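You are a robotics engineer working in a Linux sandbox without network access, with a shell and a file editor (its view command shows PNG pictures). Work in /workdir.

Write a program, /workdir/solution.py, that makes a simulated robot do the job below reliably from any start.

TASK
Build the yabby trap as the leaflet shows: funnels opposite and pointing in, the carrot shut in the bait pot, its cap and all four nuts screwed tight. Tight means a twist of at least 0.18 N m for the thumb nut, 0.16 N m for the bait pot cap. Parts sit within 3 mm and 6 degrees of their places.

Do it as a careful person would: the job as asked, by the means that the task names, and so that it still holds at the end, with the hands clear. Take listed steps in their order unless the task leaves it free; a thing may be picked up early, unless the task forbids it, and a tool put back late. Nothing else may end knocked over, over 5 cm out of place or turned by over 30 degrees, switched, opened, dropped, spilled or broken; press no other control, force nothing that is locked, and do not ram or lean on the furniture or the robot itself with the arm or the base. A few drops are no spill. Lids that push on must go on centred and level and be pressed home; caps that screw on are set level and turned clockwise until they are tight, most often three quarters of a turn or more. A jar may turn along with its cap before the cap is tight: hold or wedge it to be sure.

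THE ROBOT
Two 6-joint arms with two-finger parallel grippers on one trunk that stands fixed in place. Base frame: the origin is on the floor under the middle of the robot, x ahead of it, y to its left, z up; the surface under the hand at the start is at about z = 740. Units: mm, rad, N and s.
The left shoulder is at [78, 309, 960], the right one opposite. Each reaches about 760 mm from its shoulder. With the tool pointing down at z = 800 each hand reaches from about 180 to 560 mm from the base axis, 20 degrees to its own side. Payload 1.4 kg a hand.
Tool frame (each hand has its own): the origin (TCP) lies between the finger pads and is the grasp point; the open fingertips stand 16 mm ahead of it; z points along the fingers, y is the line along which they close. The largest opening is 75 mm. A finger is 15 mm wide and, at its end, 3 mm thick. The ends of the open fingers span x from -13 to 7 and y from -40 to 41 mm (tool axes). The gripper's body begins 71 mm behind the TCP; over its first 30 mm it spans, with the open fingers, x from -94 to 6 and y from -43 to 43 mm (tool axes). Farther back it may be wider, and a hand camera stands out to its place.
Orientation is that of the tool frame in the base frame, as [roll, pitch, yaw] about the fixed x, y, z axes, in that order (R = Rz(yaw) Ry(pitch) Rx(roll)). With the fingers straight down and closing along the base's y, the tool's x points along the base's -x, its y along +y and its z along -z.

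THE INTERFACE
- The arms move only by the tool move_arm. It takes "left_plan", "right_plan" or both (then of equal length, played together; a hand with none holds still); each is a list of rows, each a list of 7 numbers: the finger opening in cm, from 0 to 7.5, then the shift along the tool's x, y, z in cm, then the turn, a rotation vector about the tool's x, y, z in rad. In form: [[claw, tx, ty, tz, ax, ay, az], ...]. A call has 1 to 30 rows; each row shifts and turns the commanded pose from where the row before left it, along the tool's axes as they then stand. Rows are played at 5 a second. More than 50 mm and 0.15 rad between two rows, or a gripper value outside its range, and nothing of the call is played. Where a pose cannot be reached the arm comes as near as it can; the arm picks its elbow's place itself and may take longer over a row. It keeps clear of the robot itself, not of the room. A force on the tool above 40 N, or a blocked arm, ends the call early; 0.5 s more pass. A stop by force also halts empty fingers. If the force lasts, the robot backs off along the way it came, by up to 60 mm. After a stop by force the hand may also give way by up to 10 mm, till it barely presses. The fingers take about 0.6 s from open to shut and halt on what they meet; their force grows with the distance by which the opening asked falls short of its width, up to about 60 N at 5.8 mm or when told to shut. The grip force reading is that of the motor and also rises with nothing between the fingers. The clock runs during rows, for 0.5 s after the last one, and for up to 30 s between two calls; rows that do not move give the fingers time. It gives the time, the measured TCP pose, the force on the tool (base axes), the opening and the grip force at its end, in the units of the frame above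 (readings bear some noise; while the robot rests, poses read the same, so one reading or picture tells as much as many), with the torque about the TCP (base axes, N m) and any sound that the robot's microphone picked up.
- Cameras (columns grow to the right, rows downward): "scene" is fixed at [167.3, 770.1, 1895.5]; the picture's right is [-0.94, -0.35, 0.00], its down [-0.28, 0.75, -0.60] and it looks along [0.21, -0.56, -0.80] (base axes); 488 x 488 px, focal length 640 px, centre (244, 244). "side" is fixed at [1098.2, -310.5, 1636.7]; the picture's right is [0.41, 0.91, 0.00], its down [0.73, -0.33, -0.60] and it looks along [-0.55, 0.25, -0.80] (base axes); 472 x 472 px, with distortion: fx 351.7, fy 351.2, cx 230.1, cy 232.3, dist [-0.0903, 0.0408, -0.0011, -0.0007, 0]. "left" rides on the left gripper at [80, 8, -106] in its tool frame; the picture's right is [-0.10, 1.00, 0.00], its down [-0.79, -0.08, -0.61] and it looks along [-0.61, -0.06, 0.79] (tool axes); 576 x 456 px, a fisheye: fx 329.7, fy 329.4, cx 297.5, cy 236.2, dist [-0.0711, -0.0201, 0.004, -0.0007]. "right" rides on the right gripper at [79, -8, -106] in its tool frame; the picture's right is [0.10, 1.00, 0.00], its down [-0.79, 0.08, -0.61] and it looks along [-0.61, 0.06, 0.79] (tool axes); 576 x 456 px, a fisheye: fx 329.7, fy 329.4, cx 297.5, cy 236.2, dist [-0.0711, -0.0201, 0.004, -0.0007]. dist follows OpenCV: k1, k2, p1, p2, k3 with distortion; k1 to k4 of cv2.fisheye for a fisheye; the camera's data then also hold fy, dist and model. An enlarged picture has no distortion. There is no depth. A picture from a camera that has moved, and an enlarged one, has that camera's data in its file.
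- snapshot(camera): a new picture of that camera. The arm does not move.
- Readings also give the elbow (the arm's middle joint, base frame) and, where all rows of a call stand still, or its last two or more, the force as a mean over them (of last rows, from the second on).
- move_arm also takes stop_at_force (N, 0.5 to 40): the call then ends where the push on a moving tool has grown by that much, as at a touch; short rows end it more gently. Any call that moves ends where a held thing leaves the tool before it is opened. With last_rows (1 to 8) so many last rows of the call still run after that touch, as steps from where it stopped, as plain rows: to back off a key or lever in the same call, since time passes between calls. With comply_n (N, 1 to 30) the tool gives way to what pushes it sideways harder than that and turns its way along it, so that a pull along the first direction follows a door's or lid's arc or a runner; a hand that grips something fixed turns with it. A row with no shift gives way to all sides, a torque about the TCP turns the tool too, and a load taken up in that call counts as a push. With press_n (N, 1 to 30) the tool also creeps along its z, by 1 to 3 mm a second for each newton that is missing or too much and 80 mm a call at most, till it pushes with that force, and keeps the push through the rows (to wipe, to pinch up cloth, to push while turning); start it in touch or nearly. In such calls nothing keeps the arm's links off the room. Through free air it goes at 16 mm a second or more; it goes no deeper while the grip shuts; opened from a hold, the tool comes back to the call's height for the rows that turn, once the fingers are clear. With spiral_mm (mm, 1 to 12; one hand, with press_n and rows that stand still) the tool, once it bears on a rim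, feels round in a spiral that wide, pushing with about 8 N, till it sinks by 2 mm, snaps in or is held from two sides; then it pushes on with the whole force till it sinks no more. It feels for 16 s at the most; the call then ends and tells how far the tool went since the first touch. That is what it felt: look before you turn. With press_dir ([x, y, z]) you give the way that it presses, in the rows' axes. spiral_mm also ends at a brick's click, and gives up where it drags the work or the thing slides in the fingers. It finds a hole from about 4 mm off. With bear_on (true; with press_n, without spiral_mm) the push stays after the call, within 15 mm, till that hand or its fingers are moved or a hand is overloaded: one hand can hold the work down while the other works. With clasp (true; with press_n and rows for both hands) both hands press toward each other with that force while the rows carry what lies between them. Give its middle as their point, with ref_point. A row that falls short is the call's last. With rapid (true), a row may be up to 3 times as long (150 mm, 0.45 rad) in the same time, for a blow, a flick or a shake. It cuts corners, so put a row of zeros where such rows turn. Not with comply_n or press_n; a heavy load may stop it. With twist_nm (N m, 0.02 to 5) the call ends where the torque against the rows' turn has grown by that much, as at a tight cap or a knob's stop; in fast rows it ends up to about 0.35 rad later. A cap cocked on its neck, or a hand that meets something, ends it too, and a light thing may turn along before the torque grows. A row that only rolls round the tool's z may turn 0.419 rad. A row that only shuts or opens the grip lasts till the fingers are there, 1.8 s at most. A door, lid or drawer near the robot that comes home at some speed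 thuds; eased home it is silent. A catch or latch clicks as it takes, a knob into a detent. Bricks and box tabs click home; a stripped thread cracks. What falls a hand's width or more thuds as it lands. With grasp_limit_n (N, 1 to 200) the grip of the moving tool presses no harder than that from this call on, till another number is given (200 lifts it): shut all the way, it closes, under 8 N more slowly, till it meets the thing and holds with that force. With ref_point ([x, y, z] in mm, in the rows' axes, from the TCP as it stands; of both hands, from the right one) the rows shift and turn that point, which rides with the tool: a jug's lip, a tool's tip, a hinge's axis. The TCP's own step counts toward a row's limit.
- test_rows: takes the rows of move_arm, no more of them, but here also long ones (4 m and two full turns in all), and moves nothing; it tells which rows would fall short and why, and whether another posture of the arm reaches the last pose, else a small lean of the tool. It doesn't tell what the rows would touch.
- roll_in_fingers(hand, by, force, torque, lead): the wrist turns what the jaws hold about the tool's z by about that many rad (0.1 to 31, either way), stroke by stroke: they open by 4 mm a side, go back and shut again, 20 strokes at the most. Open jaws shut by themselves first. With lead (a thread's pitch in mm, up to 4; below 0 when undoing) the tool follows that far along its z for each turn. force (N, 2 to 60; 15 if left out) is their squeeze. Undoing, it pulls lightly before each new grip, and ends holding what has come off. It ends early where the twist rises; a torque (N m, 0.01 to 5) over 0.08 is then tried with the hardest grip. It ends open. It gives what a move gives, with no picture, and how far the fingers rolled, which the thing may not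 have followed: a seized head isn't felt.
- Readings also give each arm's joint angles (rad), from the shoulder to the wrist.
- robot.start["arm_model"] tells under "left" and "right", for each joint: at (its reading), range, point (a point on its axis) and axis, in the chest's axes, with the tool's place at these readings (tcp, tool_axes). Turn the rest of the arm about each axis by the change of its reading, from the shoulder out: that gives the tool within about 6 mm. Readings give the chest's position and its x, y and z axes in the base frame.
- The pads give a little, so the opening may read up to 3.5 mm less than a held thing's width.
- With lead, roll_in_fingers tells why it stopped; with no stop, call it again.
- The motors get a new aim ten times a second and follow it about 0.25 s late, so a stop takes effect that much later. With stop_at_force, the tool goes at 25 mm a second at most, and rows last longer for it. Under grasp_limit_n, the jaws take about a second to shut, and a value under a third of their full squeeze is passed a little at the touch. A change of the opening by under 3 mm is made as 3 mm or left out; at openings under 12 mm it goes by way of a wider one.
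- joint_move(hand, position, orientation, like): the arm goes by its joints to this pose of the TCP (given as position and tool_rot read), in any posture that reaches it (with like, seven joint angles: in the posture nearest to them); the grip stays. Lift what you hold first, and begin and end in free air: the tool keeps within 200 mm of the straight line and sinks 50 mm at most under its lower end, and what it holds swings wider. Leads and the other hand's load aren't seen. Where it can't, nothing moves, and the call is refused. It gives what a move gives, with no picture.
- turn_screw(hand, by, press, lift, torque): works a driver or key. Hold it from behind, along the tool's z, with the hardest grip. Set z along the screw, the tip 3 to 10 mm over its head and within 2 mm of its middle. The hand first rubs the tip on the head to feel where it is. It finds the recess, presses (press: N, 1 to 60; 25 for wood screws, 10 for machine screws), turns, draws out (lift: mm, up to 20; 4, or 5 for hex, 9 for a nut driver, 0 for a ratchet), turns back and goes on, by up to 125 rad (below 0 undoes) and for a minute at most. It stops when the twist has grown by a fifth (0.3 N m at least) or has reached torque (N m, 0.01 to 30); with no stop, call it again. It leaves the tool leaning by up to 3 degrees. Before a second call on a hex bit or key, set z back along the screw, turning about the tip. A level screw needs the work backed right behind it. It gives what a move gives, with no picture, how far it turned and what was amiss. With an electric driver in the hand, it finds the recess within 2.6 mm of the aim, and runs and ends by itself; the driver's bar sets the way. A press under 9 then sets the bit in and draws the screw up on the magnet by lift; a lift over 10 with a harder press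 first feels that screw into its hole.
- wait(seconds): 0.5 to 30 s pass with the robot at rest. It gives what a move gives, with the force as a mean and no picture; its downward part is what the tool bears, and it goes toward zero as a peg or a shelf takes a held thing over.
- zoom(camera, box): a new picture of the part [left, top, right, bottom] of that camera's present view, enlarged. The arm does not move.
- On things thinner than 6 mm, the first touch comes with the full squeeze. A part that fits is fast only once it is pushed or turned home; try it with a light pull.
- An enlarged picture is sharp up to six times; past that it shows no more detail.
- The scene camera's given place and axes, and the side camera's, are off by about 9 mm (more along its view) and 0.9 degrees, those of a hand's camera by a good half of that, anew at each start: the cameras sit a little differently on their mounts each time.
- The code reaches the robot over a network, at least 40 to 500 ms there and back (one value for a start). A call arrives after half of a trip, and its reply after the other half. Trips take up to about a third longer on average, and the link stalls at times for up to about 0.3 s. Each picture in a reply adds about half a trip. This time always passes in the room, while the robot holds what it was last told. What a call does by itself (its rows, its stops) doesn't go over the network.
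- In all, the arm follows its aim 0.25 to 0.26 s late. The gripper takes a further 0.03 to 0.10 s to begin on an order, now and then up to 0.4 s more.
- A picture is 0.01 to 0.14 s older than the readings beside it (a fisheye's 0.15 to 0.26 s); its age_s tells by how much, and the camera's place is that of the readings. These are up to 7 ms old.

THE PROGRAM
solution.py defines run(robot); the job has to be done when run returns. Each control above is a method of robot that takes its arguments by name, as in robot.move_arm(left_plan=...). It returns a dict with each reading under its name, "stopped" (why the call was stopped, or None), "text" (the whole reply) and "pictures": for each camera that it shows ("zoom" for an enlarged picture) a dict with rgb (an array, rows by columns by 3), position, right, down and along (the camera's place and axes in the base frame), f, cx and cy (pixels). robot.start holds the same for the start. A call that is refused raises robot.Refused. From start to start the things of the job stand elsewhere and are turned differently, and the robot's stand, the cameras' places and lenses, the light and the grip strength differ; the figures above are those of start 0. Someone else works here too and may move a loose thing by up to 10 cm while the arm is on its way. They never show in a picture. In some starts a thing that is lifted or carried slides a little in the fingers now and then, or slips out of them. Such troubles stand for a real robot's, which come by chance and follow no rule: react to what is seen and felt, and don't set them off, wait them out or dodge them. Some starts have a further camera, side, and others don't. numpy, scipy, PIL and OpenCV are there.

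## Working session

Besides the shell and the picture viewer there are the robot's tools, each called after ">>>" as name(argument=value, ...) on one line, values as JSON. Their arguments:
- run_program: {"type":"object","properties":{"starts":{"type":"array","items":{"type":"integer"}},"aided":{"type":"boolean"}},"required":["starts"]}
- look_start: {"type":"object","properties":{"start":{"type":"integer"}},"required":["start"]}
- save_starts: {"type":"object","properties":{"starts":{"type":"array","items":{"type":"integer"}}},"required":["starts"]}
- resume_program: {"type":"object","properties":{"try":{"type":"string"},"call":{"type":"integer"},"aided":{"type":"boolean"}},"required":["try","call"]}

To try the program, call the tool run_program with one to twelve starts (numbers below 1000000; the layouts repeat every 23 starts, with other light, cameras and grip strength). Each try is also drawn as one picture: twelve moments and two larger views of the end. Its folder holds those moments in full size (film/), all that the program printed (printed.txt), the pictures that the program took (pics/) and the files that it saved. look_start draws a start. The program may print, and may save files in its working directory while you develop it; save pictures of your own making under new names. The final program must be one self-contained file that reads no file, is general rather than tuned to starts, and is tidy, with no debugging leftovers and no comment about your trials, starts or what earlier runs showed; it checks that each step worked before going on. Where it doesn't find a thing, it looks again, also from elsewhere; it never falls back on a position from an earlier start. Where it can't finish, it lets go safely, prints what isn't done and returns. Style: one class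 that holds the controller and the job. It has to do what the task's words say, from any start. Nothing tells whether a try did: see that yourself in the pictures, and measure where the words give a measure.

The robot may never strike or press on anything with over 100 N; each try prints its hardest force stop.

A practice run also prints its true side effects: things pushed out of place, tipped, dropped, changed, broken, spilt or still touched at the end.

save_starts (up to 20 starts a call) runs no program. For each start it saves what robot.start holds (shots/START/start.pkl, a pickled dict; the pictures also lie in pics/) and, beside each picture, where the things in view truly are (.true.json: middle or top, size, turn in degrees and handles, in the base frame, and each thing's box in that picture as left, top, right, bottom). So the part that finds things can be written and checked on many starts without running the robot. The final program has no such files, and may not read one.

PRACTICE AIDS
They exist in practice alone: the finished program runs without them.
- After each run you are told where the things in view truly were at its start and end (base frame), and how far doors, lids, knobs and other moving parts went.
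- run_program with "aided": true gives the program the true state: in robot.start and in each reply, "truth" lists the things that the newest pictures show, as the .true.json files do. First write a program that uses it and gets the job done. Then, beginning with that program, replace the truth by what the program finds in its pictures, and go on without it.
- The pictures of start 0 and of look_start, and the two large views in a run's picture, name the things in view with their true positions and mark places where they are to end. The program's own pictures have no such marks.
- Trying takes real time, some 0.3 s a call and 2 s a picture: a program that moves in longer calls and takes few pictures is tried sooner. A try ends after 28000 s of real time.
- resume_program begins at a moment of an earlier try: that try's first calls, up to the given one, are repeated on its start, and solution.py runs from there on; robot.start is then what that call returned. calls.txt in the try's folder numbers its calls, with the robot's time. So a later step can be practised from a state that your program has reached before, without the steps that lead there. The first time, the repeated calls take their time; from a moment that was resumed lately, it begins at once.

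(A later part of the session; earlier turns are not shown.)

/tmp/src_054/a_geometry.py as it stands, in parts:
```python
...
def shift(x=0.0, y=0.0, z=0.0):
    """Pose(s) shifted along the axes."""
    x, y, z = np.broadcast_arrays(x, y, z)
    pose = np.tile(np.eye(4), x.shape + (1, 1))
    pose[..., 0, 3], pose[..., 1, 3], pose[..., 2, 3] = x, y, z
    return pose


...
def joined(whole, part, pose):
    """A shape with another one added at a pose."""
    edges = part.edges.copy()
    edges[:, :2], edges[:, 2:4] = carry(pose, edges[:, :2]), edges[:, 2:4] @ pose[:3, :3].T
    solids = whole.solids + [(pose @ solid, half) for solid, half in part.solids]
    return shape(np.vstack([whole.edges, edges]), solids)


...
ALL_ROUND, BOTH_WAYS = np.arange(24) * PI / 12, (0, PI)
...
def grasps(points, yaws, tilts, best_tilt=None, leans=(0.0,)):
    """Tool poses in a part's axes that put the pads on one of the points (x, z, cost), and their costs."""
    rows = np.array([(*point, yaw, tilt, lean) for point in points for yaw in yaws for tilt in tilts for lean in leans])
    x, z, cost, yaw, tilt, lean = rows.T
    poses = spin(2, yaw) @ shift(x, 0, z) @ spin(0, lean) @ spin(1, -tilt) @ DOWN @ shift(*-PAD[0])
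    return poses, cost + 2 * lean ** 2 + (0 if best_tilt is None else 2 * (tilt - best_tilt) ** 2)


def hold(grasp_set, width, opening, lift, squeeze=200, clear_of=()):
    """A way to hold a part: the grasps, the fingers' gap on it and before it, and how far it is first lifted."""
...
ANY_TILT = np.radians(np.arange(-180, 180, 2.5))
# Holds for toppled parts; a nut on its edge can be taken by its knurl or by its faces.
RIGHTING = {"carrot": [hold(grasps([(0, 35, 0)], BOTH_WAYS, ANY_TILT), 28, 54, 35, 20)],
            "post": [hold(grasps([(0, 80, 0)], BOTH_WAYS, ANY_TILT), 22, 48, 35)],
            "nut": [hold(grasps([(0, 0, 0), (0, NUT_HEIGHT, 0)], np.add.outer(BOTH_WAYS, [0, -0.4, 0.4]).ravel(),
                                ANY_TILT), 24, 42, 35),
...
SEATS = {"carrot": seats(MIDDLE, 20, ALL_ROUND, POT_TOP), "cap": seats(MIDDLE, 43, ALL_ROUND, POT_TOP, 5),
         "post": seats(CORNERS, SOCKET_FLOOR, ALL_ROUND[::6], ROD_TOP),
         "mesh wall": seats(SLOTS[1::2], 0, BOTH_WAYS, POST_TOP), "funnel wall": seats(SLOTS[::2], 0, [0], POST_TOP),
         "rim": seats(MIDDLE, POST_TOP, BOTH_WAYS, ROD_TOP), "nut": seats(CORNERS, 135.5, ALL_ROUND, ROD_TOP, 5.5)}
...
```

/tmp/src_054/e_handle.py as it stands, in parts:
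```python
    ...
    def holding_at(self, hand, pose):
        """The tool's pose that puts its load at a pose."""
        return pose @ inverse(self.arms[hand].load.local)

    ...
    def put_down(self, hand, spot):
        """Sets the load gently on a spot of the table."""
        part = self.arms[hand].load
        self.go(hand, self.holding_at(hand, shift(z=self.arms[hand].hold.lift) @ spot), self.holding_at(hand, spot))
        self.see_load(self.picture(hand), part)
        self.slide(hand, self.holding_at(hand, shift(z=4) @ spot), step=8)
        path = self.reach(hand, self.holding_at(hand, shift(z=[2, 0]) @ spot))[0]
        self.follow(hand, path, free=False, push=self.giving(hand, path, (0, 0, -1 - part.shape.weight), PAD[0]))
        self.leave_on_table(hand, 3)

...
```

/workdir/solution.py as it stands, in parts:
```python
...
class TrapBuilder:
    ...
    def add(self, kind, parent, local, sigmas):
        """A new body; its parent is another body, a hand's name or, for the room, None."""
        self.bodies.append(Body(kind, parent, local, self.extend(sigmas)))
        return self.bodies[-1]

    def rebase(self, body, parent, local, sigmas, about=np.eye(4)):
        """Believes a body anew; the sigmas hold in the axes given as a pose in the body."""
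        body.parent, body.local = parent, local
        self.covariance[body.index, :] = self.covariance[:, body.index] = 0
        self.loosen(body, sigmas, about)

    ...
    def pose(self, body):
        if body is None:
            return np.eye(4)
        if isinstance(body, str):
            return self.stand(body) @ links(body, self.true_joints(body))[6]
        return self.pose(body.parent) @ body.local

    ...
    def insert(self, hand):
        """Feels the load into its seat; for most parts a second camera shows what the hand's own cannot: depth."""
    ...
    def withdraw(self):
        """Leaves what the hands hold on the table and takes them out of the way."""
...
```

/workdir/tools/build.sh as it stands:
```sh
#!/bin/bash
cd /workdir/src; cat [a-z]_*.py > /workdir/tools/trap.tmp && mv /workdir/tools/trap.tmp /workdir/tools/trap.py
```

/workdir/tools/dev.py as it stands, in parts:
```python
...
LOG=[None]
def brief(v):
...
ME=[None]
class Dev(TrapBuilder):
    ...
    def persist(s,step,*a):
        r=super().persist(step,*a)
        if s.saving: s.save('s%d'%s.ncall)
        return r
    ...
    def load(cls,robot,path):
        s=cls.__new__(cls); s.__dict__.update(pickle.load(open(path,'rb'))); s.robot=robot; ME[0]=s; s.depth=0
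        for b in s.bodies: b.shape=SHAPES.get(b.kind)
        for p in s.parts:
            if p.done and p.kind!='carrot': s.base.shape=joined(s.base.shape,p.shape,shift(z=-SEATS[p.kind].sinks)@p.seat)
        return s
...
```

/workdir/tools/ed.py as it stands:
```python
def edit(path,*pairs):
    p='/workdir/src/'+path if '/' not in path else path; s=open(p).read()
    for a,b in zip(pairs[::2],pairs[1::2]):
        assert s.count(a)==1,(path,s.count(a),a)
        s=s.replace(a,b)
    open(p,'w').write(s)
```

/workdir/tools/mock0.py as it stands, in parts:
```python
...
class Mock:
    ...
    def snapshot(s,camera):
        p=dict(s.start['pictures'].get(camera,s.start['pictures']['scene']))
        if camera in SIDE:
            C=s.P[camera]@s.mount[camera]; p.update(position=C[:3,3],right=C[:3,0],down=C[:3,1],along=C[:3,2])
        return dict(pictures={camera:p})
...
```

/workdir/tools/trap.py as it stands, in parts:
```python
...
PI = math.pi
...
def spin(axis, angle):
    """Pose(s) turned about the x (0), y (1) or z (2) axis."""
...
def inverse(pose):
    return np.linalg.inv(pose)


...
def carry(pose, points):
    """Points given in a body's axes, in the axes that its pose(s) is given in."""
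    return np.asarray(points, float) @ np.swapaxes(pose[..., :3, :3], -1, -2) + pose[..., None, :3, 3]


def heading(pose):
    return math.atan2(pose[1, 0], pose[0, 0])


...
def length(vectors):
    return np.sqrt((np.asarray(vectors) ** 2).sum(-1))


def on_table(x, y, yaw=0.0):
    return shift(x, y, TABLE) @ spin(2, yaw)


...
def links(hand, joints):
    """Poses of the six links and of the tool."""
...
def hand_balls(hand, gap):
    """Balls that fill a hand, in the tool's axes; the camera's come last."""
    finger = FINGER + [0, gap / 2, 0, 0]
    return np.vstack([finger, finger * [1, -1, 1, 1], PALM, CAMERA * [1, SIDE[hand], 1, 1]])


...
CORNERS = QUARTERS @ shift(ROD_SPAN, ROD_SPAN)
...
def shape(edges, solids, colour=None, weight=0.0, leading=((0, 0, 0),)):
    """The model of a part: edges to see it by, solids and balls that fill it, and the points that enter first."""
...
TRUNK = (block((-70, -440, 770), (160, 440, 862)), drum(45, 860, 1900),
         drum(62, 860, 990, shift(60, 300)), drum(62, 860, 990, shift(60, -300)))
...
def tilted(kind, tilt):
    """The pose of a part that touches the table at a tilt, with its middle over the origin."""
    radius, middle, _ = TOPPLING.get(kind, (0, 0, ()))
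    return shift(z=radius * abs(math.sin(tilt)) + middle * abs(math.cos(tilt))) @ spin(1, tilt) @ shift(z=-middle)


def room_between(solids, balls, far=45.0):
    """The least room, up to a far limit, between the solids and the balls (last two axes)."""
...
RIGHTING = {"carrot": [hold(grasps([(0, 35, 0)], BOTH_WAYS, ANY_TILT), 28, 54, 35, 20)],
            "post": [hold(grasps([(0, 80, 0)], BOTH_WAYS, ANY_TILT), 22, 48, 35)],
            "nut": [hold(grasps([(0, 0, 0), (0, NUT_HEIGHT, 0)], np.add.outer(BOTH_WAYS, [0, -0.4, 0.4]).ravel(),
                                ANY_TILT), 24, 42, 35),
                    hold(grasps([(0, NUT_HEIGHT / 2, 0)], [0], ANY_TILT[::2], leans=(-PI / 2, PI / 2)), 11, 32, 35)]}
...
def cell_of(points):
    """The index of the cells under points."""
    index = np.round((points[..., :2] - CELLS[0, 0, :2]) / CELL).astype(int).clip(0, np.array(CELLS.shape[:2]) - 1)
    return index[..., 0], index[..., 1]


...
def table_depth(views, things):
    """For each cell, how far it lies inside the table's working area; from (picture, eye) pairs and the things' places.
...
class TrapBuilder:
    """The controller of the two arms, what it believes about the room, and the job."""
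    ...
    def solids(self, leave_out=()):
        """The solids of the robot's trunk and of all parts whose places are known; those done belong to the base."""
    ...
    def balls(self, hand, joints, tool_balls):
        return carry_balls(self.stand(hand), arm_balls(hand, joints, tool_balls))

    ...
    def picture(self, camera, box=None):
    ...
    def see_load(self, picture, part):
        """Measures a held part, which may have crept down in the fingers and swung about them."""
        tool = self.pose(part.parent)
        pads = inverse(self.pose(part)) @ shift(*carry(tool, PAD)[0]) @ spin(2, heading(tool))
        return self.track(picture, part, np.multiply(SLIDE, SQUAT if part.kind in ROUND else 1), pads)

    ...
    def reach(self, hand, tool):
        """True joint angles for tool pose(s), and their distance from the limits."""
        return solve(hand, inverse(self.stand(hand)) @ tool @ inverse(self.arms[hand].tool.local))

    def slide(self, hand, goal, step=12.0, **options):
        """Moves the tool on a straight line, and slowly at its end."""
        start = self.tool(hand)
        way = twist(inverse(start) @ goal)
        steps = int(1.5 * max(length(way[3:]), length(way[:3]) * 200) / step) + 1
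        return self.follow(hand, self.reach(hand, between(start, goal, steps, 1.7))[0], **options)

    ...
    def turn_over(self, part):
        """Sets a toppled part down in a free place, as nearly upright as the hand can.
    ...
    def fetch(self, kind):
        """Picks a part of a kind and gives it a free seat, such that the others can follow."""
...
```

```bash
cd /workdir; cat tools/ed.py; python3 - <<'E'
import sys; sys.path.insert(0,'tools')
from ed import edit
edit('a_geometry.py','''# Holds for toppled parts; a nut on its edge can be taken by its knurl or by its faces.
''','''LEANING = np.add.outer(BOTH_WAYS, [0, -0.3, 0.3]).ravel()
# Holds for toppled parts.  A post in a tight place is taken by the tips of a leaning hand;
# a nut on its edge can be taken by its knurl or by its faces.
''','''            "post": [hold(grasps([(0, 80, 0)], BOTH_WAYS, ANY_TILT), 22, 48, 35)],
''','''            "post": [hold(grasps([(0, 80, 0)], BOTH_WAYS, ANY_TILT), 22, 48, 35),
                     hold(grasps([(x, z, 20) for x in (-5, 5) for z in (60, 82, 104)], LEANING, ANY_TILT[::4]),
                          24, 40, 35)],
''')
E
tools/build.sh; cat > /tmp/t393.py <<'E'
import sys; sys.path.insert(0,'/workdir/tools')
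from dev import *
def run(robot):
    pics={c:robot.snapshot(camera=c)['pictures'][c] for c in ('scene','side','left','right')}
    robot.start['pictures']=pics
    s=Dev(robot)
    for p in s.parts:
        if p.kind in ('cap','carrot'):
            p.known=p.done=True; p.seat=SEATS[p.kind].places[0,0]; s.rebase(p,s.base,p.seat,np.ones(6)*1e-3)
            if p.kind=='cap': s.base.shape=joined(s.base.shape,p.shape,shift(z=-5)@p.seat)
    [p for p in s.parts if p.kind=='post'][3].strayed=True
    s.persist(s.survey); s.persist(s.mount,'post'); print([brief(s.pose(p)) for p in s.parts if p.kind=='post']); s.withdraw()
E
cp /tmp/t393.py solution.py
```

```text
def edit(path,*pairs):
    p='/workdir/src/'+path if '/' not in path else path; s=open(p).read()
    for a,b in zip(pairs[::2],pairs[1::2]):
        assert s.count(a)==1,(path,s.count(a),a)
        s=s.replace(a,b)
    open(p,'w').write(s)
```

>>> resume_program(try="runs/055_start393", call=210)

```text
start 393: the program ran to its end; ended at 666 s after 104 calls; force stops 0; side effects: none; picture: runs/056_start393/film.png
truly, at the start (base frame, mm): yabby trap base middle [610.0, 52.0, 811.0], turned -97.0 degrees; corner post middle [351.0, 443.0, 796.0], turned -120.0 degrees; mesh wall middle [556.0, 237.0, 800.0], turned 4.0 degrees; corner post middle [391.0, 382.0, 796.0], turned -98.0 degrees; mesh wall middle [552.0, 291.0, 800.0], turned 4.0 degrees; corner post middle [443.0, 519.0, 796.0], turned -52.0 degrees; funnel wall middle [548.0, 354.0, 800.0], turned 4.0 degrees; corner post middle [661.0, 483.0, 796.0], turned -82.0 degrees; funnel wall middle [544.0, 407.0, 800.0], turned 4.0 degrees; carrot chunk middle [493.0, -367.0, 764.0], turned 157.0 degrees; top rim middle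 [740.0, -278.0, 764.0], turned -17.0 degrees; thumb nut middle [504.0, -247.0, 746.0], turned 36.0 degrees; thumb nut middle [368.0, -115.0, 746.0], turned 107.0 degrees; thumb nut middle [248.0, -197.0, 746.0], turned 43.0 degrees; thumb nut middle [517.0, -525.0, 746.0], turned 108.0 degrees; bait pot cap middle [365.0, -267.0, 752.0], turned -46.0 degrees
truly, at the end (base frame, mm): yabby trap base middle [315.0, 3.0, 811.0], turned -90.0 degrees; corner post middle [397.0, 419.0, 751.0], turned -118.0 degrees; mesh wall middle [556.0, 237.0, 800.0], turned 4.0 degrees; corner post middle [391.0, 382.0, 796.0], turned -98.0 degrees; mesh wall middle [552.0, 291.0, 800.0], turned 4.0 degrees; corner post middle [428.0, -109.0, 806.0], turned 1.0 degrees; funnel wall middle [548.0, 353.0, 800.0], turned 4.0 degrees; corner post middle [661.0, 483.0, 796.0], turned -82.0 degrees; funnel wall middle [551.0, 407.0, 800.0], turned 4.0 degrees; top rim middle [740.0, -278.0, 764.0], turned -17.0 degrees; thumb nut middle [504.0, -247.0, 746.0], turned 36.0 degrees; thumb nut middle [291.0, -383.0, 746.0], turned 53.0 degrees; thumb nut middle [248.0, -197.0, 746.0], turned 43.0 degrees; thumb nut middle [517.0, -525.0, 746.0], turned 108.0 degrees; bait pot cap middle [315.0, 3.0, 791.0], turned -53.0 degrees; wall rack middle [550.0, 315.0, 755.0], turned 4.0 degrees
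['P(362 445 740 y59 t0)', 'P(401 384 740 y-8 t0)', 'P(670 482 740 y8 t0)', 'P(435 -108 750 y0 t0)']
```

```bash
cd /workdir; grep -v "fit [0-9]\|pushed miss" runs/056_start393/log.txt | sed -n '/> recheck/,$p' | cut -c1-230 | head -70
```

```text
  44  527    > recheck
  46  527     > search
  46  527     > turn_over post@440,147
  46  527      > take post@440,259 choice(left tilt 80 at [ 13.4   4.1 104.6] goal P(300 240 740 y92 t0) cost 29.47)
  46  527       > go left P(419 144 821 y-87 t20) P(428 149 793 y-87 t20) P(436 155 764 y-87 t20) P(436 155 799 y-87 t20)
  51  545       grip 0 l tcp [437.4 154.2 762.9] lag [-3  7 -3 -6 -3 -6] F [-2.9, 0.6, 1.1] T [0.11, -0.02, 0.06] gap 21.2 54.0
  52  547      > put_down left P(300 240 740 y92 t0)
  52  547       > go left P(296 252 879 y-71 t80) P(296 252 844 y-71 t80)
  55  559       TEXT the left forearm leant on something, up to 7 N
  56  560       TEXT the left forearm leant on something, up to 12 N
  56  560       > release left
  57  561        TEXT the left forearm leant on something, up to 11 N
  58  563        grip 40 l tcp [302.1 252.6 859. ] lag [  4   8   2   2 -13   8] F [0.2, -0.4, 2.0] T [0.01, -0.01, -0.02] gap 40.3 0.0
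  60  565     < turn_over None cpu 5
  60  565    < recheck None cpu 5
  60  565    > take post@299,241 choice(right tilt 37 at [-4.6  0.  87.8] goal P(434 -108 750 y-0 t0) cost 0.79)
  60  565     > go right P(301 201 876 y-87 t37) P(300 219 852 y-87 t37) P(299 237 828 y-87 t37) P(299 237 858 y-87 t37)
  60  565      > rest left
  62  577      < rest True 
  69  593     grip 0 r tcp [299.5 237.  827.1] lag [ -4 -10  -7   3   0   1] F [-0.6, 0.7, 0.6] T [-0.01, -0.05, -0.02] gap 21.2 54.0
  70  595   < fetch post@299,242 cpu 8
  70  595   > insert right
  70  595    > go right P(431 -107 994 y180 t37) P(431 -107 969 y180 t37) P(431 -107 837 y180 t37)
  71  601    > view left [post@437,-107 base@322,4] [ 434.8 -107.3  882. ] [200 450] [P(431 -107 969 y180 t37) P(431 -107 837 y180 t37)]
  72  606    < view True 
  72  606    > aim_at right P(435 -107 894 y-0 t0) [left]
  76  610    > aim_at right P(435 -108 882 y0 t0) [left right]
  80  610    > tap_in right P(435 -108 882 y0 t0)
  81  615     > wiggle right P(435 -108 882 y0 t0) 0
  82  617     < wiggle [-1.2 -0.5 -1.2] 
  82  617     > wiggle right P(434 -108 882 y0 t0) 2
  83  623     < wiggle [ 1.3 -2.7 -7.7] 
  83  623    < tap_in True 
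  83  623    > has_entered right [left] 0
  83  623     > aim_at right P(435 -108 882 y0 t0) [left]
  85  623    < has_entered True 
  86  626    grip 0 r tcp [ 433.7 -110.   964.8] lag [-5  4  0 27 -3 -6] F [-2.7, -0.1, -2.4] T [0.04, -0.12, -0.07] gap 21.8 18.7
  86  626    > lower right P(435 -108 750 y0 t0)
  87  628     > wiggle right P(435 -108 849 y0 t0) 1.50
  88  635     < wiggle [-1.6 -0.7 -6.5] 
  92  642    > wiggle right P(435 -108 750 y0 t0) 1.50 0.03 2.00
  93  648    < wiggle [-0.4  0.5 -1.9] 
  93  648    > release right
  95  651     grip 48 r tcp [ 432.6 -108.6  839. ] lag [ 1  0 -1  4  5 -3] F [-3.0, -0.9, -0.6] T [0.05, -0.05, -0.01] gap 47.7 0.1
  96  653   > height_over_seat post@434,-108
  98  653   < height_over_seat 0.36 
  98  653  < mount None cpu 12
  98  653  SAVED s98
  98  653  left root [ -5.3 -12.1  -0.   -3.6   1.1   2.2] off [ 16.    4.    2.2 -63.   41.2   9.3] flex [ 0.   0.8  0.4  5.2  7.8 -0. ] back [-1.9 -0.5 -0.3  0.  -0.8 -0.4] sag [-1.5  1.6 -2.5  2.3 -3.3 -3.1] tool [-1.8  1.3 -0.
  98  653  right root [  1.3 -10.5   0.    4.8  -1.3   1.7] off [-18.9   0.2   3.  -16.4 -35.5  44.9] flex [ 0.   0.8  1.   6.   4.  -0. ] back [-2.5 -0.7 -0.1  0.1 -0.8 -0.1] sag [-0.4  0.1  1.3  1.4 -0.8  1.4] tool [-0.1 -0.8  0
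  98  653  > rest left
  99  661  < rest True 
  99  661  > rest right
 100  666  < rest True 
```

View /workdir/runs/056_start393/film.png

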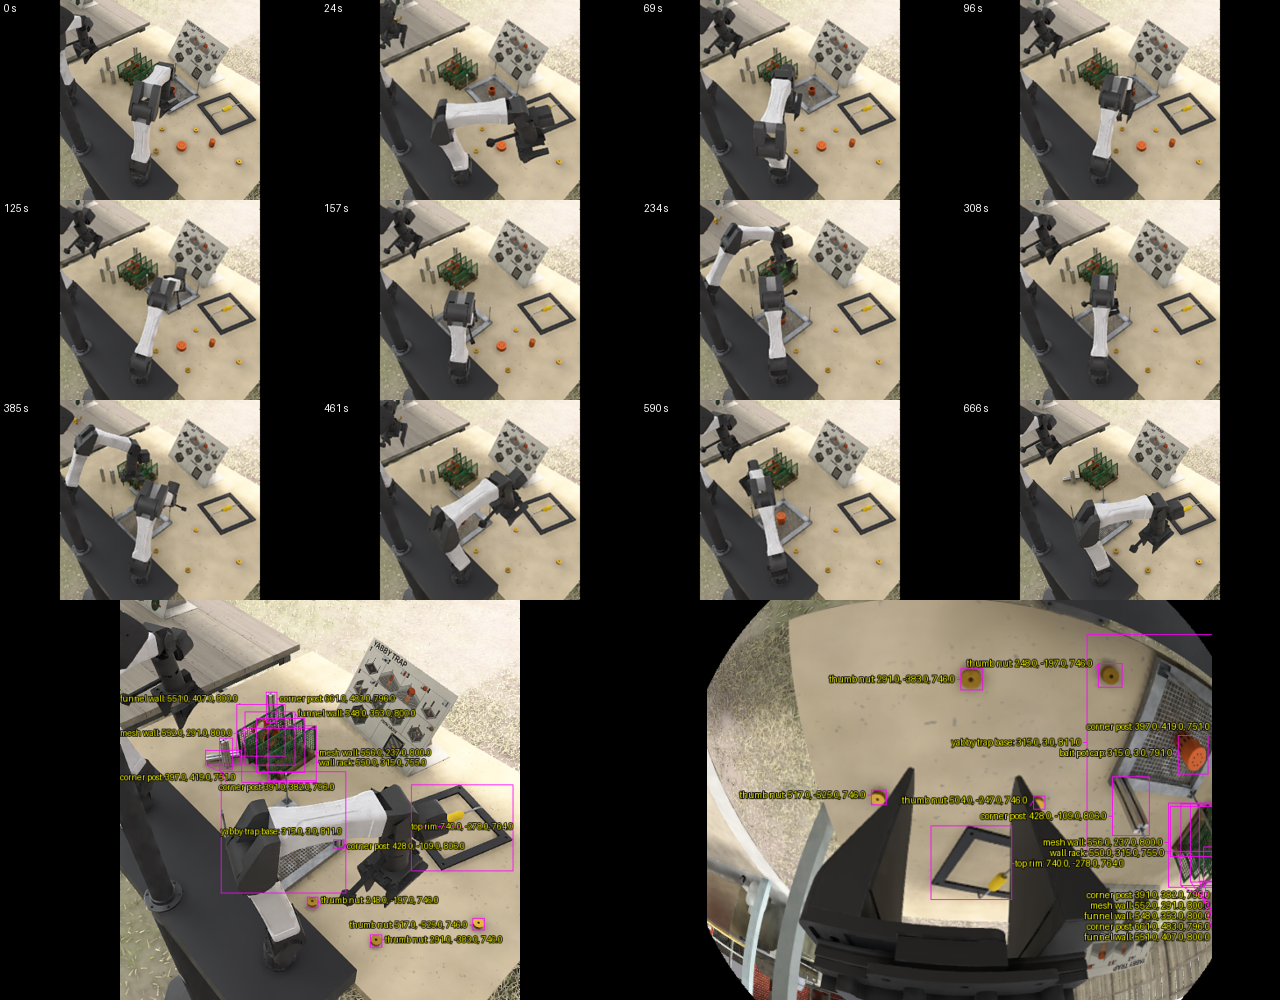

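```bash
cd /workdir; grep -n "" runs/056_start393/log.txt | sed -n '/> turn_over/,/< turn_over/p' | cut -c1-250
```

```text
145:  46  527     > turn_over post@440,147
146:  46  527      > take post@440,259 choice(left tilt 80 at [ 13.4   4.1 104.6] goal P(300 240 740 y92 t0) cost 29.47)
147:  46  527       > go left P(419 144 821 y-87 t20) P(428 149 793 y-87 t20) P(436 155 764 y-87 t20) P(436 155 799 y-87 t20)
148:  48  538       fit 82 left post match 0.68 level 0.76 n 244 surprise 1.0 stout 0.0 move [-0.2  0.  -0.1 -1.1 -0.2  2.1]
149:  48  538       fit 83 left post match 0.69 level 0.80 n 243 surprise 0.8 stout 0.0 move [-0.2  0.1  0.  -1.  -0.2  2.2]
150:  48  538       fit 84 left post match 0.70 level 0.81 n 242 surprise 0.5 stout 0.0 move [-0.2  0.1  0.1 -1.1 -0.2  2.3]
151:  50  542       fit 85 left post match 0.73 level 0.72 n 164 surprise 1.2 stout 0.0 move [ 0.1  0.1  0.  -0.3 -0.1 -0. ]
152:  51  545       grip 0 l tcp [437.4 154.2 762.9] lag [-3  7 -3 -6 -3 -6] F [-2.9, 0.6, 1.1] T [0.11, -0.02, 0.06] gap 21.2 54.0
153:  52  547      > put_down left P(300 240 740 y92 t0)
154:  52  547       > go left P(296 252 879 y-71 t80) P(296 252 844 y-71 t80)
155:  54  554       fit 86 left post match 0.37 level 0.25 n 95 surprise 2.9 stout 0.0 move [ 0.5 -1.4 -0.3  4.9  0.3 -0.9] LOW
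156:  54  554       fit 87 left post match 0.57 level 0.47 n 90 surprise 5.3 stout 0.0 move [ 0.   1.6 11.5  1.5  1.8  1.9]
157:  54  554       fit 88 left post match 0.73 level 0.79 n 70 surprise 2.7 stout 0.0 move [-0.1  0.5 17.7  0.7  0.1 -1. ]
158:  55  559       TEXT the left forearm leant on something, up to 7 N
159:  56  560       TEXT the left forearm leant on something, up to 12 N
160:  56  560       pushed miss [0.6 1.1 3.5] l tcp [300.4 251.8 848.4] lag [ -6  34  -7 -27   3  -4] F [-2.6, -2.4, 8.2] T [-0.15, 0.29, 0.03] gap 21.2 54.3
161:  56  560       > release left
162:  57  561        TEXT the left forearm leant on something, up to 11 N
163:  57  561        pushed miss [ 2.1  1.1 10.3] l tcp [302.4 253.  858.7] lag [  3   6  11  -3 -18  16] F [-0.7, -2.2, 3.3] T [0.05, -0.06, -0.04] gap 21.2 53.8
164:  58  563        grip 40 l tcp [302.1 252.6 859. ] lag [  4   8   2   2 -13   8] F [0.2, -0.4, 2.0] T [0.01, -0.01, -0.02] gap 40.3 0.0
165:  60  565       fit 89 left post match 0.71 level 0.83 n 243 surprise 1.7 stout 0.0 move [ 0.3  0.1  1.6 -0.1  4.3 -0.5]
166:  60  565       fit 90 left post match 0.75 level 0.87 n 205 surprise 1.6 stout 0.0 move [ 0.4  0.1  0.9 -0.1  4.6 -0.5]
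167:  60  565       fit 91 left post match 0.71 level 0.84 n 243 surprise 1.1 stout 0.0 move [ 0.3  0.   1.7 -0.   4.3 -0.5]
168:  60  565     < turn_over None cpu 5
```

```bash
cd /workdir; python3 - <<'E'
import sys; sys.path.insert(0,'tools')
from dev import *
s=Dev.load(None,'runs/056_start393/s98.pkl')
hold=RIGHTING['post'][1]
goal=on_table(300,240,np.radians(92))
for g in hold.grasps:
    T=goal@g
    if length(g[:3,3]-[13.4,4.1,104.6])<.3 and abs(np.degrees(np.arccos(-g[2,2]))-80)<1: break
print(brief(T))
for yaw in (0,-.31,.31):
    T=goal@spin(2,yaw)@g; j,m=s.reach('left',T)
    b=s.balls('left',j,hand_balls('left',22)); fr=links('left',j)
    print(yaw,brief(T),'margin',m,'wrist',fr[3][:3,3],fr[4][:3,3],[ (brief(p),round(float(room_between([(s.pose(p)@a,h) for a,h in p.shape.solids],b,200)),1)) for p in s.parts if p.kind=='post'], room_between(TRUNK,b[10:],200))
E
```

```text
P(295 253 845 y-71 t80)
0 P(295 253 845 y-71 t80) margin 0.25695848791672626 wrist [289.1 444.4 873.2] [241. 414. 826.] [('post@362,444', 19.0), ('post@401,383', 72.0), ('post@670,482', 200.0), ('post@434,-108', 200.0)] 37
-0.31 P(300 254 845 y-89 t80) margin 0.24780612014641012 wrist [357.6 456.1 853.7] [297.1 424.3 825.3] [('post@362,444', -39.0), ('post@401,383', 24.0), ('post@670,482', 200.0), ('post@434,-108', 200.0)] 82
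0.31 P(292 251 845 y-53 t80) margin 0.16090406444813402 wrist [172.8 375.2 897.2] [190.7 387.1 826.4] [('post@362,444', 84.0), ('post@401,383', 105.0), ('post@670,482', 200.0), ('post@434,-108', 200.0)] -19
```

```bash
cd /workdir; python3 - <<'E'
import sys; sys.path.insert(0,'tools')
from ed import edit
edit('e_handle.py','''        """Sets the load gently on a spot of the table."""''','''        """Sets the load gently on a spot of the table, turned about its own axis as it sits in the fingers."""''',
'''        self.see_load(self.picture(hand), part)
        self.slide(hand, self.holding_at(hand, shift(z=4) @ spot), step=8)''','''        self.see_load(self.picture(hand), part)
        spot = spot @ spin(2, heading(inverse(spot) @ self.pose(part)))
        self.slide(hand, self.holding_at(hand, shift(z=4) @ spot), step=8)''')
E
tools/build.sh; for r in 034_start304 035_start309 035_start313 041_start345 043_start336 050_start353 052_start364 052_start373 052_start374 054_start381; do echo "== $r"; grep -v "fit [0-9]\|pushed miss" runs/$r/log.txt | grep -B7 -A60 "lose nut.*slipped" | grep "take nut\|> go\|lose nut\|confirm.*True\|> confirm\|tap_in\|STOPPED" | cut -c1-150 | head -9; done
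```

```text
== 034_start304
  67   94     > take nut@353,-52 choice(right tilt 0 at [ 0.7  0.7 18.5] goal P(340 -180 740 y-23 t0) cost 1.54)
  67   94      > go right P(355 -52 819 y-135 t0) P(355 -52 789 y-135 t0) P(355 -52 759 y-135 t0) P(355 -52 794 y-135 t0)
  74  112      > go right P(341 -180 794 y-158 t0) P(341 -180 759 y-158 t0)
  75  114       STOPPED move_arm stopped in row 7 (right hand): the held thing left the tool; the commanded pose is now the measured one
  75  114       > lose nut@316,-109 slipped out of the fingers
== 035_start309
  46   79     > take nut@366,9 choice(left tilt 0 at [ 0.7 -0.7 19. ] goal P(340 220 740 y46 t0) cost 1.66)
  46   79      > go left P(367 9 819 y135 t0) P(367 9 789 y135 t0) P(367 9 759 y135 t0) P(367 9 794 y135 t0)
  55  100      > go left P(342 220 795 y-179 t0) P(342 220 760 y-179 t0)
  56  102       STOPPED move_arm stopped in row 6 (left hand): the held thing left the tool; the commanded pose is now the measured one
  56  102       > lose nut@377,65 slipped out of the fingers
  59  106     > confirm scene nut@377,65 393.00 83.00 0.00
  60  106     < confirm True 
  62  106     > take nut@396,87 choice(left tilt 0 at [ 0.3 -1.  19. ] goal P(340 220 740 y46 t0) cost 1.50)
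  62  106      > go left P(397 86 819 y105 t0) P(397 86 789 y105 t0) P(397 86 759 y105 t0) P(397 86 794 y105 t0)
== 035_start313
 868 1756    > take nut@315,-346 choice(right tilt 10 at [-0.6  0.1 19. ] goal P(204 137 876 y75 t0) cost 1.55)
 868 1756     > go right P(305 -344 818 y165 t10) P(310 -345 789 y165 t10) P(315 -347 759 y165 t10) P(315 -347 794 y165 t10)
 881 1776    STOPPED move_arm stopped in row 5 (right hand): the held thing left the tool; the commanded pose is now the measured one
 881 1776    > lose nut@318,-348 slipped out of the fingers
 884 1781     > confirm side nut@318,-348 315.00 -350.50 0.00
 885 1781     < confirm True 
 887 1781    > take nut@317,-347 choice(right tilt 10 at [-0.6  0.1 19. ] goal P(203 137 876 y75 t0) cost 1.55)
 887 1781     > go right P(307 -344 818 y165 t10) P(312 -346 789 y165 t10) P(317 -347 759 y165 t10) P(317 -347 794 y165 t10)
 894 1793    > go right P(203 137 927 y-120 t10) P(203 137 902 y-120 t10) P(203 137 896 y-120 t10)
== 041_start345
  48   78     > take nut@357,9 choice(left tilt 0 at [ 0.7 -0.7 19. ] goal P(320 200 740 y-0 t0) cost 1.64)
  48   78      > go left P(359 8 819 y135 t0) P(359 8 789 y135 t0) P(359 8 759 y135 t0) P(359 8 794 y135 t0)
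  54   94     STOPPED move_arm stopped in row 6 (left hand): the held thing left the tool; the commanded pose is now the measured one
  54   94     > lose nut@355,10 slipped out of the fingers
  57   98     > confirm scene nut@355,10 354.00 3.50 0.00
  58   98     < confirm True 
  60   98     > take nut@356,7 choice(left tilt 0 at [ 0.7 -0.7 19. ] goal P(300 220 740 y23 t0) cost 1.62)
  60   98      > go left P(357 7 819 y135 t0) P(357 7 789 y135 t0) P(357 7 759 y135 t0) P(357 7 794 y135 t0)
  67  109      > go left P(302 219 795 y158 t0) P(302 219 760 y158 t0)
== 043_start336
 874 1991    > take nut@484,-455 choice(right tilt 10 at [-0.6  0.1 19. ] goal P(213 109 876 y76 t0) cost 1.46)
 874 1991     > go right P(474 -453 818 y165 t10) P(479 -454 789 y165 t10) P(484 -456 759 y165 t10) P(484 -456 794 y165 t10)
 882 2011    STOPPED move_arm stopped in row 6 (right hand): the held thing left the tool; the commanded pose is now the measured one
 882 2011    > lose nut@483,-456 slipped out of the fingers
 885 2015     > confirm scene nut@483,-456 [484.50 -458.50 747.00] 0.00 0.00
 886 2015     < confirm True 
 888 2015    > take nut@487,-455 choice(right tilt 10 at [-0.6  0.1 19. ] goal P(212 109 876 y77 t0) cost 1.46)
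 888 2015     > go right P(477 -452 818 y165 t10) P(482 -454 789 y165 t10) P(487 -455 759 y165 t10) P(487 -455 794 y165 t10)
 895 2029    > go right P(213 110 927 y-118 t10) P(213 110 902 y-118 t10) P(213 110 895 y-118 t10)
== 050_start353
 782 1401    > take nut@384,-351 choice(right tilt 10 at [-0.6  0.1 19. ] goal P(212 113 876 y75 t0) cost 1.47)
 782 1401     > go right P(374 -348 818 y165 t10) P(379 -350 789 y165 t10) P(384 -351 759 y165 t10) P(384 -351 794 y165 t10)
 790 1415    > go right P(212 112 926 y-120 t10) P(212 112 901 y-120 t10) P(212 112 895 y-120 t10)
 791 1417     STOPPED move_arm stopped in row 5 (right hand): the held thing left the tool; the commanded pose is now the measured one
 791 1417     > lose nut@427,-273 slipped out of the fingers
 794 1421     > confirm scene nut@427,-273 [400.50 -328.00 747.00] 0.00 0.00
 795 1421     < confirm True 
 797 1421    > take nut@402,-325 choice(right tilt 10 at [-0.6  0.  19. ] goal P(212 113 876 y60 t0) cost 1.47)
 797 1421     > go right P(392 -326 818 y-180 t10) P(397 -326 789 y-180 t10) P(402 -326 759 y-180 t10) P(402 -326 794 y-180 t10)
== 052_start364
== 052_start373
== 052_start374
== 054_start381
 914 1644    > take nut@461,-199 choice(right tilt 30 at [-3.5 -0.9 20.5] goal P(443 111 876 y29 t0) cost 1.88)
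 914 1644     > go right P(429 -209 812 y-165 t30) P(444 -205 786 y-165 t30) P(458 -201 760 y-165 t30) P(458 -201 795 y-165 t30)
 921 1655    STOPPED move_arm stopped in row 6 (right hand): the held thing left the tool; the commanded pose is now the measured one
 921 1655    > lose nut@462,-199 slipped out of the fingers
 924 1659     > confirm side nut@462,-199 [459.00 -205.00 747.00] 0.00 0.00
 925 1659     < confirm True 
 927 1659    > take nut@461,-201 choice(right tilt 30 at [-3.5 -0.9 20.5] goal P(443 111 876 y29 t0) cost 1.87)
 927 1659     > go right P(429 -210 812 y-165 t30) P(444 -207 786 y-165 t30) P(458 -203 760 y-165 t30) P(458 -203 795 y-165 t30)
 934 1668    > go right P(441 109 927 y-136 t30) P(441 109 902 y-136 t30) P(441 109 896 y-136 t30)grep: runs/052_start364/log.txt: No such file or directory
grep: runs/052_start373/log.txt: No such file or directory
grep: runs/052_start374/log.txt: No such file or directory
```

```bash
cd /workdir; export OMP_NUM_THREADS=1 OPENBLAS_NUM_THREADS=1; ls -la /tmp/mockn*.pkl; cat > /tmp/mn3.py <<'E'
import sys; sys.path.insert(0,'/workdir/tools')
from mock0 import *
import io
n=int(sys.argv[1]); os.chdir('/tmp/mockn%d'%n); LOG[0]=None; rng=np.random.default_rng(n); N=int(sys.argv[2]); ok=0
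only=list(map(int,sys.argv[3:])); exec(os.environ.get("V",""))
for trial in range(N):
    s=pickle.load(open('/tmp/mockn%d.pkl'%n,'rb')); ME[0]=s; nuts=[p for p in s.parts if p.kind=='nut']; nut=nuts[trial%4]; B=s.pose(s.base); a=s.pose(nut)[:2,3]
    while True:
        b=(B@CORNERS[rng.integers(4)])[:2,3]; t=rng.uniform(0,1)
        x,y=a+(b-a)*t+rng.normal(0,45,2)
        r=room_between(s.solids([nut])[len(TRUNK):],np.array([[x,y,752,13.]]),200)
        if 1<r<50 and np.abs(carry(inverse(B),[(x,y,0)])[0,:2]).max()>140 and s.table_depth[cell_of(np.array([x,y,0]))]>0: break
    tilt=[0,PI/2,PI][trial%3]; yaw=rng.uniform(-PI,PI)
    if only and trial not in only: continue
    s.rebase(nut,None,on_table(x,y,yaw)@tilted('nut',tilt),np.ones(6)*1e-3); steps=[]; t=time.process_time()
    for p in nuts:
        if p is not nut: p.kind='cap'
    try:
        with contextlib.redirect_stdout(io.StringIO()):
            for k in range(4):
                if s.pose(nut)[2,2]<.7: s.turn_over(nut); steps.append('%d,%d t%d'%(*s.pose(nut)[:2,3],np.degrees(np.arccos(s.pose(nut)[2,2]))))
            s.fetch('nut')
        res='OK'; ok+=1
    except Setback as e: res='SETBACK %s'%str(e)[:25]
    print(trial,'%d,%d gap %.0f tilt %.0f yaw %.0f'%(x,y,r,np.degrees(tilt),np.degrees(yaw)),steps,res,'cpu %.0f'%(time.process_time()-t),flush=True)
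print('ok',ok,'of',N)
E
(timeout 400 python3 /tmp/mn3.py 5 30 > /tmp/p2.txt 2>&1 & timeout 400 python3 /tmp/mn3.py 19 30 > /tmp/p19.txt 2>&1; wait); cat /tmp/p2.txt /tmp/p19.txt | grep -v " OK"
```

```text
-rw-r--r-- 1 agent agent 7414509 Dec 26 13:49 /tmp/mockn19.pkl
-rw-r--r-- 1 agent agent 7414505 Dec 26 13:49 /tmp/mockn5.pkl
10 473,55 gap 8 tilt 90 yaw 60 [] SETBACK the nut has toppled where cpu 2
22 491,109 gap 26 tilt 90 yaw 108 [] SETBACK the nut has toppled where cpu 1
ok 28 of 30
1 218,-152 gap 6 tilt 90 yaw 150 [] SETBACK the nut has toppled where cpu 2
5 175,-94 gap 9 tilt 180 yaw -6 [] SETBACK the nut has toppled where cpu 21
9 207,-165 gap 19 tilt 0 yaw 31 [] SETBACK the nut is out of reach cpu 14
17 272,-177 gap 31 tilt 180 yaw 137 ['278,-248 t90', '286,-241 t90', '278,-246 t90', '286,-241 t90'] SETBACK the nut is out of reach cpu 14
25 274,-188 gap 42 tilt 90 yaw 31 ['283,-265 t90', '285,-236 t90', '283,-245 t90', '285,-236 t90'] SETBACK the nut is out of reach cpu 5
28 179,71 gap 5 tilt 90 yaw 4 [] SETBACK the nut has toppled where cpu 3
ok 24 of 30
```

```bash
cd /workdir; export OMP_NUM_THREADS=1 OPENBLAS_NUM_THREADS=1; cat > /tmp/v1.py <<'E'
_fs=trap.TrapBuilder.free_spots
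def fs(s,*a,**k):
    sp,c=_fs(s,*a,**k); print(' spots',[(int(p[0,3]),int(p[1,3]),round(x,1)) for p,x in zip(sp,c)],file=sys.stderr); return sp,c
trap.TrapBuilder.free_spots=fs
_cg=trap.TrapBuilder.choose_grasp
def cg(s,*a,**k):
    c=_cg(s,*a,**k); print('   ',brief(s.pose(a[0])),'axis',s.pose(a[0])[:3,2],brief(c),file=sys.stderr); return c
trap.TrapBuilder.choose_grasp=cg
E
V="$(cat /tmp/v1.py)" python3 /tmp/mn3.py 19 30 25 2>&1 | cut -c1-420 | head -24; python3 - <<'E'
import sys; sys.path.insert(0,'/workdir/tools')
from mock0 import *
s=pickle.load(open('/tmp/mockn19.pkl','rb')); ME[0]=s; print([brief(p) for p in s.parts if not p.done])
E
```

```text
 spots [(280, -240, np.float64(0.6)), (300, -240, np.float64(0.8)), (280, -260, np.float64(0.9)), (260, -280, np.float64(0.9)), (460, -260, np.float64(1.0)), (240, -500, np.float64(1.0)), (260, -500, np.float64(1.0)), (260, -360, np.float64(1.1)), (260, -520, np.float64(1.1)), (240, -520, np.float64(1.1)), (460, -280, np.float64(1.1)), (260, -220, np.float64(1.1)), (460, -320, np.float64(1.2)), (240, -260, np.float64
    P(270 -192 753 y31 t90) axis [0.9 0.5 0. ] None
    P(270 -192 753 y31 t90) axis [0.9 0.5 0. ] choice(right tilt 90 at [-8.1 -4.   6.2] goal P(283 -265 753 y121 t90) cost 22.32)
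 spots [(280, -240, np.float64(0.5)), (280, -260, np.float64(0.7)), (440, -240, np.float64(0.8)), (260, -500, np.float64(0.8)), (440, -380, np.float64(0.8)), (240, -460, np.float64(0.9)), (260, -480, np.float64(0.9)), (260, -300, np.float64(0.9)), (440, -260, np.float64(0.9)), (280, -280, np.float64(0.9)), (260, -460, np.float64(1.0)), (240, -440, np.float64(1.0)), (260, -380, np.float64(1.0)), (240, -240, np.float64
    P(283 -265 753 y121 t90) axis [-0.5  0.9  0. ] choice(right tilt 90 at [-9.   0.  11.4] goal P(285 -237 753 y-149 t90) cost 16.90)
    P(283 -265 753 y121 t90) axis [-0.5  0.9  0. ] choice(right tilt 90 at [-8.9 -1.8  6.2] goal P(275 -243 753 y31 t90) cost 21.81)
 spots [(280, -240, np.float64(0.4)), (300, -240, np.float64(0.6)), (300, -220, np.float64(0.8)), (320, -220, np.float64(0.9)), (240, -500, np.float64(0.9)), (460, -260, np.float64(0.9)), (340, -220, np.float64(0.9)), (240, -460, np.float64(0.9)), (260, -480, np.float64(0.9)), (260, -300, np.float64(1.0)), (460, -340, np.float64(1.0)), (420, -240, np.float64(1.0)), (460, -320, np.float64(1.0)), (280, -360, np.float64
    P(285 -237 753 y-149 t90) axis [-0.9 -0.5  0. ] choice(right tilt 95 at [-8.9  0.  10.6] goal P(283 -245 753 y121 t90) cost 16.91)
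    P(285 -237 753 y-149 t90) axis [-0.9 -0.5  0. ] choice(right tilt 90 at [-9.   1.   6.2] goal P(277 -235 753 y-59 t90) cost 21.85)
 spots [(280, -240, np.float64(0.4)), (300, -240, np.float64(0.7)), (260, -280, np.float64(0.8)), (240, -500, np.float64(0.9)), (240, -480, np.float64(0.9)), (280, -340, np.float64(0.9)), (440, -260, np.float64(0.9)), (260, -520, np.float64(0.9)), (240, -520, np.float64(0.9)), (260, -300, np.float64(1.0)), (460, -340, np.float64(1.0)), (460, -360, np.float64(1.0)), (460, -320, np.float64(1.0)), (380, -220, np.float64
    P(283 -245 753 y121 t90) axis [-0.5  0.9  0. ] choice(right tilt 95 at [-8.9  0.  10.6] goal P(285 -237 753 y-149 t90) cost 16.91)
    P(283 -245 753 y121 t90) axis [-0.5  0.9  0. ] choice(right tilt 90 at [-9.  -1.   6.2] goal P(275 -243 753 y31 t90) cost 21.85)
    P(285 -237 753 y-149 t90) axis [-0.9 -0.5  0. ] None
    P(285 -237 753 y-149 t90) axis [-0.9 -0.5  0. ] None
    P(285 -237 753 y-149 t90) axis [-0.9 -0.5  0. ] None
    P(285 -237 753 y-149 t90) axis [-0.9 -0.5  0. ] None
 spots [(260, -240, np.float64(0.8)), (260, -240, np.float64(0.8)), (240, -240, np.float64(0.9)), (240, -240, np.float64(0.9)), (280, -240, np.float64(0.9)), (260, -260, np.float64(1.0)), (260, -260, np.float64(1.0)), (240, -260, np.float64(1.1)), (240, -220, np.float64(1.1)), (240, -260, np.float64(1.1)), (260, -220, np.float64(1.1)), (280, -220, np.float64(1.2)), (280, -220, np.float64(1.2)), (280, -220, np.float64
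    P(285 -237 753 y-149 t90) axis [-0.9 -0.5  0. ] None
    P(285 -237 753 y-149 t90) axis [-0.9 -0.5  0. ] None
25 274,-188 gap 42 tilt 90 yaw 31 ['283,-265 t90', '285,-236 t90', '283,-245 t90', '285,-236 t90'] SETBACK the nut is out of reach cpu 5
ok 0 of 30
['base@324,-5', 'rack@553,223', 'leaflet@738,139', 'nut@344,-422', 'nut@302,-204', 'nut@359,-299', 'nut@521,-574']
```

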